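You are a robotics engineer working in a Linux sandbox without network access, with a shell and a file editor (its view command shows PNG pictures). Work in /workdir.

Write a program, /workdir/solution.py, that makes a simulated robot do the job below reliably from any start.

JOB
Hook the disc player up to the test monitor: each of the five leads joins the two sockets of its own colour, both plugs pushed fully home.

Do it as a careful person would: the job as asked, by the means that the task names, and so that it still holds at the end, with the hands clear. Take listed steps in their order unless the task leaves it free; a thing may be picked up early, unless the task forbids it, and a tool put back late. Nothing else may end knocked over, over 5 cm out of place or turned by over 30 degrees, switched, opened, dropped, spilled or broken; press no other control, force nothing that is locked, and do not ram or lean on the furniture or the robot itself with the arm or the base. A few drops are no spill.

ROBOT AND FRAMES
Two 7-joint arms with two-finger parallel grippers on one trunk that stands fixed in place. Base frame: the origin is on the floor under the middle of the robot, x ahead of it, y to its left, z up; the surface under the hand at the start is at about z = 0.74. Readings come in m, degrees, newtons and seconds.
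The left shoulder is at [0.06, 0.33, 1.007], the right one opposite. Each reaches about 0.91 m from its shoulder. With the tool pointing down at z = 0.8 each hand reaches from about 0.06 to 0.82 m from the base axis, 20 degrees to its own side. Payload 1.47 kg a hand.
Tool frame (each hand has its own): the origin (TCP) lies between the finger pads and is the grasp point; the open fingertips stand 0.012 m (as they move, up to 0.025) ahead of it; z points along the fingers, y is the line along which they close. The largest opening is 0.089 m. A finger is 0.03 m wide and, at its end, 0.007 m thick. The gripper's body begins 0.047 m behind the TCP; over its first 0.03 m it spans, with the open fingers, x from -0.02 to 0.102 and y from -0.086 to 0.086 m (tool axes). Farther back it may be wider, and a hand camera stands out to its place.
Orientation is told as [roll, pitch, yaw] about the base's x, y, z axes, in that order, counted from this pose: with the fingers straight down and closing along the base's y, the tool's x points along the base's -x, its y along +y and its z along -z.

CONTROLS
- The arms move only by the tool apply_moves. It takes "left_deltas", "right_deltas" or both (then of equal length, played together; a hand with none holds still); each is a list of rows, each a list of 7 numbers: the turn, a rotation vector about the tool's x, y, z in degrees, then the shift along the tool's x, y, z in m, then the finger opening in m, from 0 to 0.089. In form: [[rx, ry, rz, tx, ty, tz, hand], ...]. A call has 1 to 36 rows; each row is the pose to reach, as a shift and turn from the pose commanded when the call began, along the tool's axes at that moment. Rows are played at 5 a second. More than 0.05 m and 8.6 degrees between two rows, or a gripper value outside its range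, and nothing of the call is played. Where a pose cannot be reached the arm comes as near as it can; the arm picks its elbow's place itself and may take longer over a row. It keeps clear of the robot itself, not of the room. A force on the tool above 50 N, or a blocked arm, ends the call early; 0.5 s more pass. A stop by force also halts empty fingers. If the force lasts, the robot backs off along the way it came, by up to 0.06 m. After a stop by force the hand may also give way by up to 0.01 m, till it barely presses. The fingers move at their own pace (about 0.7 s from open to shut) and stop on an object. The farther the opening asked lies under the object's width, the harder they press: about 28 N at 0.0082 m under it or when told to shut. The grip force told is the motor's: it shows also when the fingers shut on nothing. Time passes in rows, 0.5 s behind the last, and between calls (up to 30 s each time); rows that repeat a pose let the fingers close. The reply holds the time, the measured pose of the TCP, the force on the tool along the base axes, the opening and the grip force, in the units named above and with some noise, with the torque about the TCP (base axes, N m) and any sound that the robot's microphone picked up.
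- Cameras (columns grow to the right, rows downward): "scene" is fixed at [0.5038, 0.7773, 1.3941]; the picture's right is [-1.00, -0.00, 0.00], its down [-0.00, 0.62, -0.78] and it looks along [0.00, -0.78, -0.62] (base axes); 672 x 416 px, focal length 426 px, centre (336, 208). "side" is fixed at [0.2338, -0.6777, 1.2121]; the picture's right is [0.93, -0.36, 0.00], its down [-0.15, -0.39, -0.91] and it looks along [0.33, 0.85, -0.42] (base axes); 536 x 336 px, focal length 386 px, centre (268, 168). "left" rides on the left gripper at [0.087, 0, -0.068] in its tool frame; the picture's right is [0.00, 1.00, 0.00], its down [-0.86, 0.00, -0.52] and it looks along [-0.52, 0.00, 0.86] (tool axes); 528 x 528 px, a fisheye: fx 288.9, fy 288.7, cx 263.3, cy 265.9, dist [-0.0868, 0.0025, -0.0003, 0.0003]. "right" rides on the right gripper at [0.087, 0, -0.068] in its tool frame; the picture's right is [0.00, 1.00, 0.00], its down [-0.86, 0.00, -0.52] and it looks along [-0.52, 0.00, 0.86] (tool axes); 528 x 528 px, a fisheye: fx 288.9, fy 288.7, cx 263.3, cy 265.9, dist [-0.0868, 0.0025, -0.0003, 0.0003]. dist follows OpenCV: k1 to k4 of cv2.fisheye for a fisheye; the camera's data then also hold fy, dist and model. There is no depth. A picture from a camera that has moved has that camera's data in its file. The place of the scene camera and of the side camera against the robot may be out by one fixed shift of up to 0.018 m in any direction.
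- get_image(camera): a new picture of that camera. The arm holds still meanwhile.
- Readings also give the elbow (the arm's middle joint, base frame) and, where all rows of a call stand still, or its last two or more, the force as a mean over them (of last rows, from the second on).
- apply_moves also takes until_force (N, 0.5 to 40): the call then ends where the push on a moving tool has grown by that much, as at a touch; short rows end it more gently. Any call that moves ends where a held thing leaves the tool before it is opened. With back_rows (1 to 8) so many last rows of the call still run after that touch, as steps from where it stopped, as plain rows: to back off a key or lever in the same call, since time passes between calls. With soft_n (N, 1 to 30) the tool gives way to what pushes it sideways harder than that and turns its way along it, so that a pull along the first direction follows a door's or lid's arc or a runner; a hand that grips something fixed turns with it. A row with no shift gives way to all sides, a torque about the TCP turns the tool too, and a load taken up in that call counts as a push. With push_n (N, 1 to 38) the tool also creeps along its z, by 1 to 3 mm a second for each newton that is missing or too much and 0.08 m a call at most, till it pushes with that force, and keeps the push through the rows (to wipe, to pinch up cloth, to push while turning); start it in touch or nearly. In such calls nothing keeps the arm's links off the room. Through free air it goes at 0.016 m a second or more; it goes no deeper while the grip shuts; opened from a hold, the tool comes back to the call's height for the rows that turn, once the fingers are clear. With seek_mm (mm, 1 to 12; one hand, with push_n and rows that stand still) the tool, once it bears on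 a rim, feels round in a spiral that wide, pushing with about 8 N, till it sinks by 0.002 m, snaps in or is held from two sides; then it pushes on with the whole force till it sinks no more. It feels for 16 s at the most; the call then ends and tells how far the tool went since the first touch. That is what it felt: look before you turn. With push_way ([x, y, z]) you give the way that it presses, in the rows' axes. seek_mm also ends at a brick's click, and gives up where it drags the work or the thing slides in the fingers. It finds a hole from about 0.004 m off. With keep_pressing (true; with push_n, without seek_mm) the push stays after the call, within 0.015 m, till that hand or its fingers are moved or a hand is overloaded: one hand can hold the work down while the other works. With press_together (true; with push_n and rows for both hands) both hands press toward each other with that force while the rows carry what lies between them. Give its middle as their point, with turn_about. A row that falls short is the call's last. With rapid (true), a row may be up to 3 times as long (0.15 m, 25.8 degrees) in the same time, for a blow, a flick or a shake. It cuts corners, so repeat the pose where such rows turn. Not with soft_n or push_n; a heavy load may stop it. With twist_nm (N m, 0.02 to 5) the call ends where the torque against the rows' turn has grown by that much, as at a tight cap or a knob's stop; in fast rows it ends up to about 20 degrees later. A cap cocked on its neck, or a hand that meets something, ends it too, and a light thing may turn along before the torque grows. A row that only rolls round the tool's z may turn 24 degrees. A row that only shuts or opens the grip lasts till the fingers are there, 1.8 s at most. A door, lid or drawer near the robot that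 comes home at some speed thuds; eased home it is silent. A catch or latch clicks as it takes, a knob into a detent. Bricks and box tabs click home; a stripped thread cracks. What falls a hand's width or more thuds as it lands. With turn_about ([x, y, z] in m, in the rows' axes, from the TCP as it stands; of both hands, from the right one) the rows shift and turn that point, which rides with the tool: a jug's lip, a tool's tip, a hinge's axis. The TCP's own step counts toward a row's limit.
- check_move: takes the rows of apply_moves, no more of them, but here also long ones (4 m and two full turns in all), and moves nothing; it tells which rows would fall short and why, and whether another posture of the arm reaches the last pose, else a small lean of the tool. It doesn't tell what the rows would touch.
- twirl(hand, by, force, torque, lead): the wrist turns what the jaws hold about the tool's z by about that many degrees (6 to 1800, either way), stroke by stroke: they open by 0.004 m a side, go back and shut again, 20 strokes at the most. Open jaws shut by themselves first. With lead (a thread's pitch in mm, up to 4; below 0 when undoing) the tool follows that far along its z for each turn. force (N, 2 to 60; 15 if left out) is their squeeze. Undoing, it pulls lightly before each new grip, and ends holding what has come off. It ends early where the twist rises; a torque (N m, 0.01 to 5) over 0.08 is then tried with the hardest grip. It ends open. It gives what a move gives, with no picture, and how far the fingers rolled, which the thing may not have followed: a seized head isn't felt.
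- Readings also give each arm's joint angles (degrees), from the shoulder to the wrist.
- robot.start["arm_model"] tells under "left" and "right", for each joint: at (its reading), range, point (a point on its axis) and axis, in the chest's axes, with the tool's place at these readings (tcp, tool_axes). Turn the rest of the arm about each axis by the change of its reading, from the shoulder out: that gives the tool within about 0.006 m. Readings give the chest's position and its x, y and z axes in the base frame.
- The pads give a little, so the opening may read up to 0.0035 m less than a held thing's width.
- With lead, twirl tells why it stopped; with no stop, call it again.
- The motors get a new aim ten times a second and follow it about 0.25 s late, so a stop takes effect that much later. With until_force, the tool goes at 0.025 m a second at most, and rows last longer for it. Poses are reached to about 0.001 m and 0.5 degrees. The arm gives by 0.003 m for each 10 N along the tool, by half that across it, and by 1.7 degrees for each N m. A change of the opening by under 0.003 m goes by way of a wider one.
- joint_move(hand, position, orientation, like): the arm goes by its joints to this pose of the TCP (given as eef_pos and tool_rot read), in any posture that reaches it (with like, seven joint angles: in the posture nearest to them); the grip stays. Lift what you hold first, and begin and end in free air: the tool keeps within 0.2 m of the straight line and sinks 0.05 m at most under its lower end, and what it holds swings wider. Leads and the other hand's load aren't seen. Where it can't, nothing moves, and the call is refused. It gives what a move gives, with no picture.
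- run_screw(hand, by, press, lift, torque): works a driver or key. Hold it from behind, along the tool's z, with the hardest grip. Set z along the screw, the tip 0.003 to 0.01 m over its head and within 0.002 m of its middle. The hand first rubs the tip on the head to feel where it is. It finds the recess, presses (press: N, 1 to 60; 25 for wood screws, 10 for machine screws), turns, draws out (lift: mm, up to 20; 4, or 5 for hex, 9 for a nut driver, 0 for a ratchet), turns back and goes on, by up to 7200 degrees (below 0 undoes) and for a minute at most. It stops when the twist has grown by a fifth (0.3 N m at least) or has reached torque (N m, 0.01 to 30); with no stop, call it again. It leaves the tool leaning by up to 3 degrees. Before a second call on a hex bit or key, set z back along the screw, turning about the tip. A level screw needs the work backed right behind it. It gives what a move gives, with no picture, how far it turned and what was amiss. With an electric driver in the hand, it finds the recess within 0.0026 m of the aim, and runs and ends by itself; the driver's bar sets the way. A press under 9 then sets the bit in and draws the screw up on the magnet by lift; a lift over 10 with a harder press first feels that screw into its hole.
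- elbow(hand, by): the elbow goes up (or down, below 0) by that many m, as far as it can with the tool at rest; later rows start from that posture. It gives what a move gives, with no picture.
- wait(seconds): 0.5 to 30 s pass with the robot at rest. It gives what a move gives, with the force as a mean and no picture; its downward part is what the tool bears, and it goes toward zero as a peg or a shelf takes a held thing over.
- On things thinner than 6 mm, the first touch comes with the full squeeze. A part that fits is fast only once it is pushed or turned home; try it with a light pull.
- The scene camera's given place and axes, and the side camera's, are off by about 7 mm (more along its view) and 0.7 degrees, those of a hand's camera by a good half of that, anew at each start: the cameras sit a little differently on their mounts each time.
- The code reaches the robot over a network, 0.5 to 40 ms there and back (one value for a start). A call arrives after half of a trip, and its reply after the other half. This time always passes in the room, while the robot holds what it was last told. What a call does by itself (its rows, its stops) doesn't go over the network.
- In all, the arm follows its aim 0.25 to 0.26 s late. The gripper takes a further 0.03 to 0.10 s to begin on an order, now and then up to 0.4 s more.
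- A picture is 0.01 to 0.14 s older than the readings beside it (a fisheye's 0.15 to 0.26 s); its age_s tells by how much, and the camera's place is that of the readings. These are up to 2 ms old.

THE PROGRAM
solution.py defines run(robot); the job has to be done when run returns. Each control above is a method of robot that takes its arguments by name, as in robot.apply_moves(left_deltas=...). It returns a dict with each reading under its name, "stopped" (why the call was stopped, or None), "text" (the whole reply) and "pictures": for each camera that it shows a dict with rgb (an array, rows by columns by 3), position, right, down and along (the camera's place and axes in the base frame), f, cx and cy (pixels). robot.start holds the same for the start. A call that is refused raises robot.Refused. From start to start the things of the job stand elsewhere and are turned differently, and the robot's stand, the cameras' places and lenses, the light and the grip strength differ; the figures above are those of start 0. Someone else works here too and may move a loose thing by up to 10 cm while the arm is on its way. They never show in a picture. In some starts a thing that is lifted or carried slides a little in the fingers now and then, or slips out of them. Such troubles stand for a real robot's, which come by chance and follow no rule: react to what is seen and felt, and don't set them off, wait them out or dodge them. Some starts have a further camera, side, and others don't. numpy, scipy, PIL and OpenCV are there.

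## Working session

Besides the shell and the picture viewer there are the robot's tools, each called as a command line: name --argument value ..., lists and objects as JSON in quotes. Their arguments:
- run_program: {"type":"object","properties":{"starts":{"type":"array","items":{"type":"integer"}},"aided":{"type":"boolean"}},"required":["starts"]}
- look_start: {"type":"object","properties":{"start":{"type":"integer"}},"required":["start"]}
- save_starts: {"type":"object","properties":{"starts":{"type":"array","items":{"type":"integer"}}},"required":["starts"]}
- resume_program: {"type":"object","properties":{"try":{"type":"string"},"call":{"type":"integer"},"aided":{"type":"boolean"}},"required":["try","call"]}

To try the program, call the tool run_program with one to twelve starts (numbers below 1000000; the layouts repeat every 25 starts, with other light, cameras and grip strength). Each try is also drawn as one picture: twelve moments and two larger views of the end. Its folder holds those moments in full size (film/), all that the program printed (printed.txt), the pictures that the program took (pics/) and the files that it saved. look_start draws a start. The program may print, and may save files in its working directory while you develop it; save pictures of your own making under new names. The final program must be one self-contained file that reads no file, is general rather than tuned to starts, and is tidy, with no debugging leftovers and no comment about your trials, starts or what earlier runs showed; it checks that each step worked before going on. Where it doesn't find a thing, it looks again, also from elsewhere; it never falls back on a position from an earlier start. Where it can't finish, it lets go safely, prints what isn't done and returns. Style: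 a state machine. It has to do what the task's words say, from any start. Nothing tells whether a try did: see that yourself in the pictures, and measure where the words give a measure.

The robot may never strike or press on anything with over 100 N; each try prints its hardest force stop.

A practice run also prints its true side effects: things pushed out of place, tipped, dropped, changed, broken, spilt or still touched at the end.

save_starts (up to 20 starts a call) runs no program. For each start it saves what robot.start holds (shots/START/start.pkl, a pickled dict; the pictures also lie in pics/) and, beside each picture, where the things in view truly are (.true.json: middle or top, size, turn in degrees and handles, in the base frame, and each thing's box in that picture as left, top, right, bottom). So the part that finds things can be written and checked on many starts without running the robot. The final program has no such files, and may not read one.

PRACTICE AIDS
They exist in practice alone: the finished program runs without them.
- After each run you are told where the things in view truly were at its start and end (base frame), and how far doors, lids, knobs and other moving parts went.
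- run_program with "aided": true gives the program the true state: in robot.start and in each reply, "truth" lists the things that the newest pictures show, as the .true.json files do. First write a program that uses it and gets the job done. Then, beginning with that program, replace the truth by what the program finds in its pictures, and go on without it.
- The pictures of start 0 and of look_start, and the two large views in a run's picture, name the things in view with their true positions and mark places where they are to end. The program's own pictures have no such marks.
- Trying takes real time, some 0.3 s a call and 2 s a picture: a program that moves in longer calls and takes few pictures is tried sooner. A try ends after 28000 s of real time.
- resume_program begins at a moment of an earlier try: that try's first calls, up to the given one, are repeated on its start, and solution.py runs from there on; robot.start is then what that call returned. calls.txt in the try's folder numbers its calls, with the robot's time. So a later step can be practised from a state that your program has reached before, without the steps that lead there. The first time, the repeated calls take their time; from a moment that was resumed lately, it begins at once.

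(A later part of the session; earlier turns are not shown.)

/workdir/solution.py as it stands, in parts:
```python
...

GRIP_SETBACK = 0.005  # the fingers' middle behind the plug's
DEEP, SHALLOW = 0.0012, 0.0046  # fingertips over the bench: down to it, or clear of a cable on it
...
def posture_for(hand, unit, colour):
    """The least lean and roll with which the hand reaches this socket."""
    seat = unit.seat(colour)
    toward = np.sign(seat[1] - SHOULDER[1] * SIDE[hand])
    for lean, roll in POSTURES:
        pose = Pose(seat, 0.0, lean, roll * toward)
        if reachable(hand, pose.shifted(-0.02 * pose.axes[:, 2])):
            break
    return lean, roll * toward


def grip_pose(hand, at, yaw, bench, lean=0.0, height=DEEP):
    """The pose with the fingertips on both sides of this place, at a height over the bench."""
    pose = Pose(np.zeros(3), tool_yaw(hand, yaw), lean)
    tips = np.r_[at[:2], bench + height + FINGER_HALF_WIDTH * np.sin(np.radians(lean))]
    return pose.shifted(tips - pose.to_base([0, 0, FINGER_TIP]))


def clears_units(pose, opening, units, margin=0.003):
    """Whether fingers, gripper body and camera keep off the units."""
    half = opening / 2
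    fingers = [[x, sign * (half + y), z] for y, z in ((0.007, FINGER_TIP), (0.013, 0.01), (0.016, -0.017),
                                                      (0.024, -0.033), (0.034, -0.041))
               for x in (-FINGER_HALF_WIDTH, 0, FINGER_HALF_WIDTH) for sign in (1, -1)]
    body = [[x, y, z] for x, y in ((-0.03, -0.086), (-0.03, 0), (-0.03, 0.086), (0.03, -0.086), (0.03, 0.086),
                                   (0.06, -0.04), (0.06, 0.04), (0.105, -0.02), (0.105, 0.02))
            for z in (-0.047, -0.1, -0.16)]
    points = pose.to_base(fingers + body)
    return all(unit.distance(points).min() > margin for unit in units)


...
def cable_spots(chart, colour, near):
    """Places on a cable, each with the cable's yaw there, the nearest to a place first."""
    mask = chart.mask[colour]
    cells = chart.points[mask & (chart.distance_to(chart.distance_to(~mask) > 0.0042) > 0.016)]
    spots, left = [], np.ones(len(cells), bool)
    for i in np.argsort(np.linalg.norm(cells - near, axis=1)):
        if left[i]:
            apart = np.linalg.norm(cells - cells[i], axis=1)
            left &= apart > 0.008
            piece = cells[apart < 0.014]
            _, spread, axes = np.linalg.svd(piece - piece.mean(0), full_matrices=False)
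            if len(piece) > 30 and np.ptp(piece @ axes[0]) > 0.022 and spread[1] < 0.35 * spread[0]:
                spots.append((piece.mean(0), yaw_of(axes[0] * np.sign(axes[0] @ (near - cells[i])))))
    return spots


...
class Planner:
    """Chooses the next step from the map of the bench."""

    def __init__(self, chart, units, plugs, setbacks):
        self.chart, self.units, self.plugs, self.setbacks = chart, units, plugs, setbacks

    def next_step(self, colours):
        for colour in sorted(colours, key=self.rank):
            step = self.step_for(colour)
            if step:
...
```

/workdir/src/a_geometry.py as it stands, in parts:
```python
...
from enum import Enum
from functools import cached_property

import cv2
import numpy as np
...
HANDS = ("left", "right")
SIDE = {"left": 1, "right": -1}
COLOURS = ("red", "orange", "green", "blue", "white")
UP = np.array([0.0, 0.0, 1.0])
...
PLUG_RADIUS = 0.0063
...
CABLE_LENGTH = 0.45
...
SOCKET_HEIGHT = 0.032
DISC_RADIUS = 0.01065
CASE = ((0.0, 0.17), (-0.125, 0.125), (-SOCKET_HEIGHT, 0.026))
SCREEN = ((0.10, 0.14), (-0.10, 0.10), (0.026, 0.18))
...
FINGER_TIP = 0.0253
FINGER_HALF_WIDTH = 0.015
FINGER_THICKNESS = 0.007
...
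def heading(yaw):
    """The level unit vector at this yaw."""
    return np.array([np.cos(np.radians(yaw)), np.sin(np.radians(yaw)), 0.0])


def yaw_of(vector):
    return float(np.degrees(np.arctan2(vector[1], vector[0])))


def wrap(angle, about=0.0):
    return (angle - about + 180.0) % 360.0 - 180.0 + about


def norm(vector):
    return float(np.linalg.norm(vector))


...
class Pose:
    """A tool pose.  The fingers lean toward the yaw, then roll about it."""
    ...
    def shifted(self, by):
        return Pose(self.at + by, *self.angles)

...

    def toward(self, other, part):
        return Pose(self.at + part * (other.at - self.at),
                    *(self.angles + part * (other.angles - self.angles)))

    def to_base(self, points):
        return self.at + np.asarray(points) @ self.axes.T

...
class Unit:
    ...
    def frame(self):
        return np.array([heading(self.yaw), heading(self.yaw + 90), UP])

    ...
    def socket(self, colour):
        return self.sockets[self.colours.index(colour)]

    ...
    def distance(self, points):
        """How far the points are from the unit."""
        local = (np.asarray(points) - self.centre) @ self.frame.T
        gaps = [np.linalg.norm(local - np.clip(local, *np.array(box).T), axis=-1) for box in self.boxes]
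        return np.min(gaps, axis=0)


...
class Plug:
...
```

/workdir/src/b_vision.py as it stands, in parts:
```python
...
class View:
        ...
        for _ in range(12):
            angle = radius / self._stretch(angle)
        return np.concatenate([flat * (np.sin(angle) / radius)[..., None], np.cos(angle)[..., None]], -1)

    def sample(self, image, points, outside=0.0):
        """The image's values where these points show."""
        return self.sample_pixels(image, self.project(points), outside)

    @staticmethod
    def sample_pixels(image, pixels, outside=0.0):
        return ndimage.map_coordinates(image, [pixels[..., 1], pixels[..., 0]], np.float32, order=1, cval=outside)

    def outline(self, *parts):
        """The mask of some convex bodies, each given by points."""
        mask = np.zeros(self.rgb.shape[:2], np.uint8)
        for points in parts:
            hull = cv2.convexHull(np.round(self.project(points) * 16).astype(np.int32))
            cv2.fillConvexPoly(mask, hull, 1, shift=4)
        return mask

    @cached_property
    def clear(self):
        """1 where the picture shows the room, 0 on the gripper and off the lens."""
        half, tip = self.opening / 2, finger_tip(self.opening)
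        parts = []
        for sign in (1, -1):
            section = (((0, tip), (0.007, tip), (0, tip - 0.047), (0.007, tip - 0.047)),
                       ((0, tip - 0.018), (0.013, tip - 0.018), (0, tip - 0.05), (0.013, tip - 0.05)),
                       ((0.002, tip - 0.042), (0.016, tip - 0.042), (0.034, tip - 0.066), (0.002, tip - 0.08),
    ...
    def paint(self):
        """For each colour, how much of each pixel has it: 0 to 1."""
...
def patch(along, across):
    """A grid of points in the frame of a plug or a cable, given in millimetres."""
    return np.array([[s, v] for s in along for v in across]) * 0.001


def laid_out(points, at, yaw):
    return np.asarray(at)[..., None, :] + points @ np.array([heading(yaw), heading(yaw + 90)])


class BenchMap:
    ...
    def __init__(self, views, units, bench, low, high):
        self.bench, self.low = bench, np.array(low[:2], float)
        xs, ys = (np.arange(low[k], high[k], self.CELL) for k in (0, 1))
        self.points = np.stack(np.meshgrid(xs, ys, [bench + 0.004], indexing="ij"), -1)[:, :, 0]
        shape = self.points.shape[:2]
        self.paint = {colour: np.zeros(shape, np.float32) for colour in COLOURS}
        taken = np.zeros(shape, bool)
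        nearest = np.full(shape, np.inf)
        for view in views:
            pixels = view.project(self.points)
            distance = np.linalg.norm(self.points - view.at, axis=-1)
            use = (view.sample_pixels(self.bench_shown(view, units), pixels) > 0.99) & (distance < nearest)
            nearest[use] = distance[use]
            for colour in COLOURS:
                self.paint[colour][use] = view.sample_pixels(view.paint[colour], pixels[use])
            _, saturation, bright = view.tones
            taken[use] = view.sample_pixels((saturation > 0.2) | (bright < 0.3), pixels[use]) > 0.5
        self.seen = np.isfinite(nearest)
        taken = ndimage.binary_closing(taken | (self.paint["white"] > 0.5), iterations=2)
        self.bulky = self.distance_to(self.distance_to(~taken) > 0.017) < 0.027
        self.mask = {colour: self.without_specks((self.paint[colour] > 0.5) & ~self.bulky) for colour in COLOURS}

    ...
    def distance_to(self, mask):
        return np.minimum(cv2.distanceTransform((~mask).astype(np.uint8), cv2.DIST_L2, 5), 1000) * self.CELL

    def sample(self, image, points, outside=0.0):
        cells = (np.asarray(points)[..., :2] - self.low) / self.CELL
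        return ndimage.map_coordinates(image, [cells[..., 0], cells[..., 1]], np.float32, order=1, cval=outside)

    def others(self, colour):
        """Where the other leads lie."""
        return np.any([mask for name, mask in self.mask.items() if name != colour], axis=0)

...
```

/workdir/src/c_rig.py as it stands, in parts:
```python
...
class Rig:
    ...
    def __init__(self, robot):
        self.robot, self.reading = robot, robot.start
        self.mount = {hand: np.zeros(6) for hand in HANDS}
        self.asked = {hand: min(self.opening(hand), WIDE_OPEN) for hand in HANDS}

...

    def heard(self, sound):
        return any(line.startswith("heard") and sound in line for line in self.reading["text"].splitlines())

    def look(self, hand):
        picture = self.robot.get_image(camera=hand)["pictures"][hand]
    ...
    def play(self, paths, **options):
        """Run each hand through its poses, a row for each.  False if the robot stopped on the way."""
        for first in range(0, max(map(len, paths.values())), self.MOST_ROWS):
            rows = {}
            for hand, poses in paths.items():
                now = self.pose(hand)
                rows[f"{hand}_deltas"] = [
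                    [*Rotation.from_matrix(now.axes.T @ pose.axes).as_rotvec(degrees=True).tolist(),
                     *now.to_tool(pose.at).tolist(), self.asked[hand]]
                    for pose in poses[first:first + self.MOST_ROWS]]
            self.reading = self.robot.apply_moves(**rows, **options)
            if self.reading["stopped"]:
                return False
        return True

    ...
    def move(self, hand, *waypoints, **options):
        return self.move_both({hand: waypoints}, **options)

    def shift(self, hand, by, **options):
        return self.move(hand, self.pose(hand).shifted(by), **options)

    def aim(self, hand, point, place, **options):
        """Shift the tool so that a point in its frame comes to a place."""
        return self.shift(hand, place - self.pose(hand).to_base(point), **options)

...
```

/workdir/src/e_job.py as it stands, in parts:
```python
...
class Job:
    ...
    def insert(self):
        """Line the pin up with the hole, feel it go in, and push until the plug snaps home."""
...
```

```bash
cd /workdir && cp -r src src_v1 && cat > src/d_plan.py <<'EOF'
# ---------------------------------------------------------------- planning

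SHOULDER = np.array([0.06, 0.33, 1.007])
TOOL_LENGTH = 0.2467
ARM_REACH = 0.695
YAW_RANGE = (-22, 185)  # of the left hand; the right one's is its mirror image
POSTURES = ((0, 0), (0, 10), (8, 10), (12, 15), (15, 20), (20, 22))  # lean and roll, to reach farther

GRIP_SETBACK = 0.005  # the fingers' middle behind the plug's
DEEP, SHALLOW = 0.0012, 0.0046  # fingertips over the bench: down to it, or clear of a cable on it
# Ways to take a plug, the best first: opening, fingertips' height, and a roll to keep the knuckles off a unit.
GRIPS = ((0.025, DEEP, 0), (0.021, DEEP, 0), (0.018, DEEP, 0), (0.025, SHALLOW, 0), (0.021, SHALLOW, 0),
         (0.018, SHALLOW, 0), (0.018, SHALLOW, 14), (0.018, SHALLOW, -14))
PINCH_OPENING = 0.016
STIFF_LENGTH = 0.09  # pinched this near, the cable carries its plug along in any direction


@dataclass
class End:
    """A loose end of a lead, the hand that is to plug it in, and its plug if that is in sight."""
    colour: str
    hand: str
    at: np.ndarray
    plug: Plug = None


@dataclass
class Step:
    """One piece of work: a plug goes into a unit, or a plug or a spot of its cable goes to another place."""
    colour: str
    hand: str
    at: np.ndarray
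    yaw: float
    unit: Unit = None
    lean: float = 0.0
    roll: float = 0.0
    to: Pose = None
    by_cable: bool = False
    under_unit: bool = False  # the lead runs under the other hand's unit
    tries: int = 0


def tool_yaw(hand, yaw):
    return wrap(yaw, 85 * SIDE[hand])


def reachable(hand, pose, spare=0.0):
    flange = pose.at - TOOL_LENGTH * pose.axes[:, 2]
    return (norm(flange - SHOULDER * [1, SIDE[hand], 1]) <= ARM_REACH + spare
            and YAW_RANGE[0] <= SIDE[hand] * pose.yaw <= YAW_RANGE[1])


def posture_for(hand, unit, colour):
    """The least lean and roll with which the hand reaches this socket."""
    seat = unit.seat(colour)
    toward = np.sign(seat[1] - SHOULDER[1] * SIDE[hand])
    for lean, roll in POSTURES:
        pose = Pose(seat, 0.0, lean, roll * toward)
        if reachable(hand, pose.shifted(-0.02 * pose.axes[:, 2])):
            break
    return lean, roll * toward


def grip_pose(hand, at, yaw, bench, lean=0.0, height=DEEP, roll=0.0):
    """The pose with the fingertips on both sides of this place, at a height over the bench."""
    pose = Pose(np.zeros(3), tool_yaw(hand, yaw), lean, roll)
    return pose.placed(FINGERTIPS, np.r_[at[:2], bench + height + FINGER_HALF_WIDTH * np.sin(np.radians(lean))])


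def clears_units(pose, opening, units, margin=0.003):
    """Whether fingers, gripper body and camera keep off the units."""
    half = opening / 2
    fingers = [[x, sign * (half + y), z] for y, z in ((0.007, FINGER_TIP), (0.013, 0.01), (0.016, -0.017),
                                                      (0.024, -0.033), (0.034, -0.041))
               for x in (-FINGER_HALF_WIDTH, 0, FINGER_HALF_WIDTH) for sign in (1, -1)]
    body = [[x, y, z] for x, y in ((-0.03, -0.086), (-0.03, 0), (-0.03, 0.086), (0.03, -0.086), (0.03, 0.086),
                                   (0.06, -0.04), (0.06, 0.04), (0.105, -0.02), (0.105, 0.02))
            for z in (-0.047, -0.1, -0.16)]
    points = pose.to_base(fingers + body)
    return all(unit.distance(points).min() > margin for unit in units)


def finger_zones(inner, outer, along):
    """The strips on both sides of a plug or a cable that the fingers sweep as they come down and shut."""
    across = np.arange(inner * 1000, outer * 1000 + 0.1, 1.5)
    return patch(along, np.r_[across, -across])


def possible_grips(plug, hand, units, bench, lean):
    """The grips that the units and the arm's reach allow: opening, pose, and whether it clears a cable."""
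    for opening, height, roll in GRIPS:
        pose = grip_pose(hand, plug.at - GRIP_SETBACK * plug.axis, plug.yaw, bench, lean, height, roll)
        if (height == DEEP or not lean) and reachable(hand, pose, 0.015) and clears_units(pose, opening, units):
            yield opening, pose, height == SHALLOW and not roll


def choose_grip(chart, plug, hand, units, lean, margins):
    """The opening and the pose with which this plug can be taken among the other leads, or None."""
    aside = np.abs((chart.points - plug.at) @ heading(plug.yaw + 90)) > 0.013
    others = chart.others(plug.colour) | (chart.mask[plug.colour] & aside)
    thick = chart.distance_to(chart.distance_to(~others) > 0.0042) < 0.0065

    def cover(image, points):
        return chart.sample(image, laid_out(points, plug.at, plug.yaw)).mean()

    if cover(others, patch(range(-18, 7, 2), (-3, 0, 3))) > 0.08:
        return None
    for margin in margins:
        for opening, pose, over_cables in possible_grips(plug, hand, units, chart.bench, lean):
            zones = finger_zones(0.008, opening / 2 + FINGER_THICKNESS + margin, range(-21, 12, 2))
            if cover((thick if over_cables else others) | chart.overhead, zones) < 0.01:
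                return opening, pose
    return None


def cable_spots(chart, colour, near):
    """Places on a cable, each with the cable's yaw there, the nearest to a place first."""
    mask = chart.lead(colour, near)
    cells = chart.points[mask & (chart.distance_to(chart.distance_to(~mask) > 0.0042) > 0.016)]
    spots, left = [], np.ones(len(cells), bool)
    for i in np.argsort(np.linalg.norm(cells - near, axis=1)):
        if left[i]:
            apart = np.linalg.norm(cells - cells[i], axis=1)
            left &= apart > 0.008
            piece = cells[apart < 0.014]
            _, spread, axes = np.linalg.svd(piece - piece.mean(0), full_matrices=False)
            if len(piece) > 30 and np.ptp(piece @ axes[0]) > 0.022 and spread[1] < 0.35 * spread[0]:
                spots.append((piece.mean(0), yaw_of(axes[0] * np.sign(axes[0] @ (near - cells[i])))))
    return spots


def can_pinch(chart, colour, hand, at, yaw, units):
    pose = grip_pose(hand, at, yaw, chart.bench)
    zones = laid_out(finger_zones(0, PINCH_OPENING / 2 + FINGER_THICKNESS + 0.002, range(-17, 18, 2)), at, yaw)
    return (reachable(hand, pose, 0.015) and clears_units(pose, PINCH_OPENING, units)
            and chart.sample(chart.others(colour) | chart.overhead, zones).mean() < 0.01)


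def resting_place(chart, end, units):
    """A free place near an end of a lead, and a yaw, in which its plug is easy to take."""
    colour, hand = end.colour, end.hand
    seats = [unit.seat(colour) for unit in units if colour in unit.plugged]
    cable = chart.points[chart.lead(colour, end.at)]
    far_end = seats[0] if seats else cable[np.argmax(np.linalg.norm(cable - end.at, axis=1))]
    span = (0.25, 0.41) if seats else (min(norm(end.at - far_end), 0.42) - 0.04, 1.0)
    root = far_end - [0.1, 0, 0] if seats else cable.mean(0)
    stays = chart.mask[colour] & (np.linalg.norm(chart.points - end.at, axis=-1) > 0.18)
    room = np.minimum(chart.distance_to(chart.others(colour) | chart.overhead | stays | ~chart.seen),
                      chart.distance_to(chart.bulky) - 0.01)
    best = None
    for at in chart.points[::10, ::10].reshape(-1, 3):
        if not (0.03 < norm(at - end.at) < 0.25 and at[0] > 0.33 and span[0] < norm(at - far_end) < span[1]):
            continue
        yaw = SIDE[hand] * np.clip(SIDE[hand] * tool_yaw(hand, yaw_of(at - root)), 25, 140)
        if min(unit.distance(at) for unit in units) < 0.06 or not reachable(hand, Pose(at, yaw)):
            continue
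        free = chart.sample(room, laid_out(patch((-30, -15, 0, 15, 30), (0,)), at, yaw)).min()
        worth = min(free, 0.03) - 0.08 * norm(at - end.at)
        if best is None or worth > best[0]:
            best = worth, Plug(colour, np.r_[at[:2], chart.bench + PLUG_RADIUS], float(yaw))
    return best and best[1]


class Planner:
    """Chooses the next step from the map of the bench."""
    MARGINS = (-0.003,)  # the map from afar shows things a little too wide

    def __init__(self, chart, units, plugs, attempts):
        self.chart, self.units, self.attempts = chart, units, attempts
        self.ends = [end for colour in plugs for end in self.loose_ends(colour, plugs[colour])]

    def next_step(self):
        """First free what the units corner, then plug in what covers nothing, then see to the rest."""
        ends = sorted(self.ends, key=self.rank)
        choices = chain((self.free(end) for end in ends if self.cornered(end)),
                        (self.plug_in(end) for end in ends if not self.would_cover(end)),
                        (self.free(end) for end in ends if not self.plug_in(end)),
                        (self.plug_in(end) for end in sorted(ends, key=self.would_cover)))
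        return next(filter(None, choices), None)

    def cable(self, colour, near=None):
        return self.chart.points[self.chart.lead(colour, near)]

    def loose_ends(self, colour, plugs):
        """The ends of a lead that aren't plugged in, each given to the hand on its side."""
        hands = [hand for hand in HANDS if colour not in self.units[hand].plugged]
        plugs, cable = sorted(plugs, key=lambda plug: -plug.at[1]), self.cable(colour)
        if not len(cable):
            return []
        if len(hands) == 2 and len(plugs) == 1:
            plugs.insert(int(plugs[0].at[1] > cable[:, 1].mean()), None)
        return [End(colour, hand, plug.at if plug else cable[np.argmax(SIDE[hand] * cable[:, 1])], plug)
                for hand, plug in zip(hands, plugs + [None, None])]

    def rank(self, end):
        """A begun lead comes first, then the one nearest to the units, at the end that drags the other less."""
        seat = self.units[end.hand].seat(end.colour)
        spans = [norm(seat - other.at) for other in self.ends if other.colour == end.colour and other is not end]
        return len(spans), -self.cable(end.colour)[:, 0].mean(), spans

    def would_cover(self, end):
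        """How many loose plugs this end's cable would lie over, once plugged in."""
        unit, count = self.units[end.hand], 0
        for other in self.ends:
            ahead, aside, _ = (other.at - unit.socket(end.colour)) @ unit.frame.T
            if other.hand == end.hand and other is not end and ahead > -0.24:
                count += SIDE[end.hand] * aside < 0.045 + 0.3 * min(ahead + 0.1, 0)
        return count

    def runs_under(self, end):
        """Whether the lead goes under the unit on this end's side."""
        return self.units[end.hand].distance(self.cable(end.colour, end.at)).min() < 0.006

    def caught(self, end):
        """Whether the lead may be caught behind a foot: it goes under the unit and ends beside it."""
        unit = self.units[end.hand]
        return (end.plug is None or (end.at - unit.centre) @ unit.inward > 0) and self.runs_under(end)

    def cornered(self, end):
        """Whether a unit, or the arm's reach, keeps the hand from this plug."""
        unit = self.units[end.hand]
        lean, _ = posture_for(end.hand, unit, end.colour)
        return self.caught(end) or (end.plug and not any(
            possible_grips(end.plug, end.hand, self.units.values(), self.chart.bench, lean)))

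    def attempts_at(self, colour, place):
        return sum(name == colour and norm(at - place) < 0.02 for name, at in self.attempts)

    def can_take(self, end, hand, lean):
        return (end.plug and self.attempts_at(end.colour, end.at) < 2 and not self.caught(end)
                and choose_grip(self.chart, end.plug, hand, self.units.values(), lean, self.MARGINS))

    def plug_in(self, end):
        unit = self.units[end.hand]
        lean, roll = posture_for(end.hand, unit, end.colour)
        if self.can_take(end, end.hand, lean):
            return Step(end.colour, end.hand, end.at, end.plug.yaw, unit, lean, roll)
        return None

    def free(self, end):
        """A step that brings this end into the open."""
        if self.caught(end):
            return self.drag(end, 0.24)
        rest = resting_place(self.chart, end, self.units.values())
        return (rest and (self.relay(end, rest) or self.fetch(end, rest))) or self.drag(end, 0.14)

    def relay(self, end, rest):
        """Have either hand take the plug and lay it at the resting place."""
        for hand, yaw in ((end.hand, rest.yaw), (OTHER[end.hand], 0.0)):
            to = grip_pose(hand, rest.at - GRIP_SETBACK * heading(yaw), yaw, self.chart.bench)
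            if reachable(hand, to) and self.can_take(end, hand, 0):
                return Step(end.colour, hand, end.at, end.plug.yaw, to=to)
        return None

    def pinches(self, end, hands):
        """Ways to pinch the lead, the nearest to this end first: hand, place, yaw, and whether that faces away."""
        units = self.units.values()
        for at, yaw in cable_spots(self.chart, end.colour, end.at):
            if not self.attempts_at(end.colour, at) and self.slack(end.colour, at, 0.0) < CABLE_LENGTH - 0.16:
                for hand, turn in product(hands, (0, 180)):
                    if can_pinch(self.chart, end.colour, hand, at, yaw + turn, units):
                        yield hand, at, yaw + turn, turn

    def slack(self, colour, place, tail):
        """The cable to spare toward a plugged end, with a pinch at this place that leaves so long a tail."""
        return min((CABLE_LENGTH - tail - norm(unit.seat(colour) - place)
                    for unit in self.units.values() if colour in unit.plugged), default=0.1)

    def can_lay(self, hand, pose):
        return (reachable(hand, pose) and pose.at[0] > 0.3 and clears_units(pose, 0.02, self.units.values())
                and self.chart.sample(self.chart.distance_to(self.chart.bulky), [pose.at], 1.0)[0] > 0.03)

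    def fetch(self, end, rest):
        """Pinch the cable close behind the plug, and lay the plug at the resting place."""
        for hand, at, yaw, turn in self.pinches(end, (end.hand, OTHER[end.hand])):
            tail = norm(at - end.at)
            if tail > STIFF_LENGTH:
                break
            to = grip_pose(hand, rest.at - tail * rest.axis, rest.yaw + turn, self.chart.bench)
            if self.can_lay(hand, to) and abs(to.yaw - tool_yaw(hand, yaw)) < 120:
                return Step(end.colour, hand, at, yaw, to=to, by_cable=True)
        return None

    def drag(self, end, length):
        """Pinch the cable farther along, and draw it away from this end and from the units.

        Where a unit may have to be tipped up for that, the hand on its side is kept free.
        """
        keep_free = self.caught(end) or (self.runs_under(end) and self.attempts_at(end.colour, end.at) >= 2)
        pinches = list(self.pinches(end, [OTHER[end.hand]] + [end.hand] * (not keep_free)))
        for hand, at, yaw, _ in reversed(pinches) if keep_free else pinches:
            tail = norm(at - end.at)
            way = (at - end.at) * [1, 1, 0] / tail - 1.15 * self.units[end.hand].inward
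            for part in (1.0, 0.8, 0.6):
                place = at + part * length * way / norm(way)
                to = grip_pose(hand, place, yaw, self.chart.bench)
                if (norm(place - end.at) > tail + 0.04 and self.slack(end.colour, place, tail) > 0
                        and self.can_lay(hand, to)):
                    return Step(end.colour, hand, at, yaw, to=to, by_cable=True, under_unit=keep_free)
        return None

EOF
python3 - <<'EOF'
import re
def sub(f,a,b,n=1):
    s=open(f).read(); assert s.count(a)>=1,(f,a); open(f,'w').write(s.replace(a,b) if n==0 else s.replace(a,b,n))
A='/workdir/src/a_geometry.py'; B='/workdir/src/b_vision.py'; C='/workdir/src/c_rig.py'
sub(A,'from functools import cached_property\n','from functools import cached_property\nfrom itertools import chain, product\n')
sub(A,'COLOURS = (','OTHER = {"left": "right", "right": "left"}\nCOLOURS = (')
sub(A,'FINGER_HALF_WIDTH = 0.015','FINGERTIPS = (0.0, 0.0, FINGER_TIP)\nFINGER_HALF_WIDTH = 0.015')
sub(A,'CASE = ((0.0','FOOT_HEIGHT = 0.008\nCASE = ((0.0')
sub(A,'''    def toward(self, other, part):''','''    def placed(self, point, place):
        """Shifted so that a point in the tool's frame lies at a place."""
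        return self.shifted(place - self.to_base(point))

    def toward(self, other, part):''')
sub(B,'''        taken = np.zeros(shape, bool)
''','''        self.overhead = np.zeros(shape, bool)  # where a plugged cable may hang in the air
        taken = np.zeros(shape, bool)
''')
sub(B,'''            _, saturation, bright = view.tones
''','''            self.overhead[use] = self.under_cables(view, units, self.points[use])
            _, saturation, bright = view.tones
''')
sub(B,'''    @staticmethod
    def without_specks''','''    @staticmethod
    def under_cables(view, units, points):
        """Which of these places have a plugged cable over them, at any height that the picture allows."""
        under = np.zeros(len(points), bool)
        for unit in units:
            for colour in unit.plugged:
                near = np.linalg.norm(points - unit.seat(colour), axis=1) < 0.12
                for height in np.arange(0, SOCKET_HEIGHT, 0.003):
                    under[near] |= view.sample(view.paint[colour], points[near] + height * UP) > 0.5
        return under

    @staticmethod
    def without_specks''')
sub(B,'''    def others(self, colour):''','''    def lead(self, colour, near=None):
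        """Where this lead lies: the long marks of its colour, and any that reaches a given place."""
        mask = self.mask[colour]
        labels = ndimage.label(self.distance_to(mask) < 0.012)[0] * mask
        sizes = np.bincount(labels[mask], minlength=1)
        keep = sizes > 0.3 * sizes.max()
        if near is not None:
            keep[labels[mask][np.linalg.norm(self.points[mask] - near, axis=1) < 0.015]] = True
        return keep[labels]

    def others(self, colour):''')
sub(C,'''        self.mount = {hand''','''        self.snapped = False  # whether a plug was heard to snap home since this was last cleared
        self.mount = {hand''')
sub(C,'''    def heard(self, sound):
        return any(line.startswith("heard") and sound in line for line in self.reading["text"].splitlines())

''','')
sub(C,'''            if self.reading["stopped"]:''','''            self.snapped |= any(line.startswith("heard") and "snap" in line
                                for line in self.reading["text"].splitlines())
            if self.reading["stopped"]:''')
sub(C,'''        return self.shift(hand, place - self.pose(hand).to_base(point), **options)''','''        return self.move(hand, self.pose(hand).placed(point, place), **options)''')
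EOF
grep -n "heard" runs/009_start27/log.txt | sed 's/.*\[.\(heard[^]]*\).*/\1/' | sort | uniq -c | head; grep -h "stopped" runs/00[789]*/log.txt | grep -o "stopped[^']*" | sed 's/[0-9.]\+/N/g' | sort | uniq -c
```

```text
     10 heard: snap'
     56 stopped in row N (left hand): the force on the tool changed by as much as was asked; the commanded pose now lies on the row
     98 stopped in row N (right hand): the force on the tool changed by as much as was asked; the commanded pose now lies on the row
```

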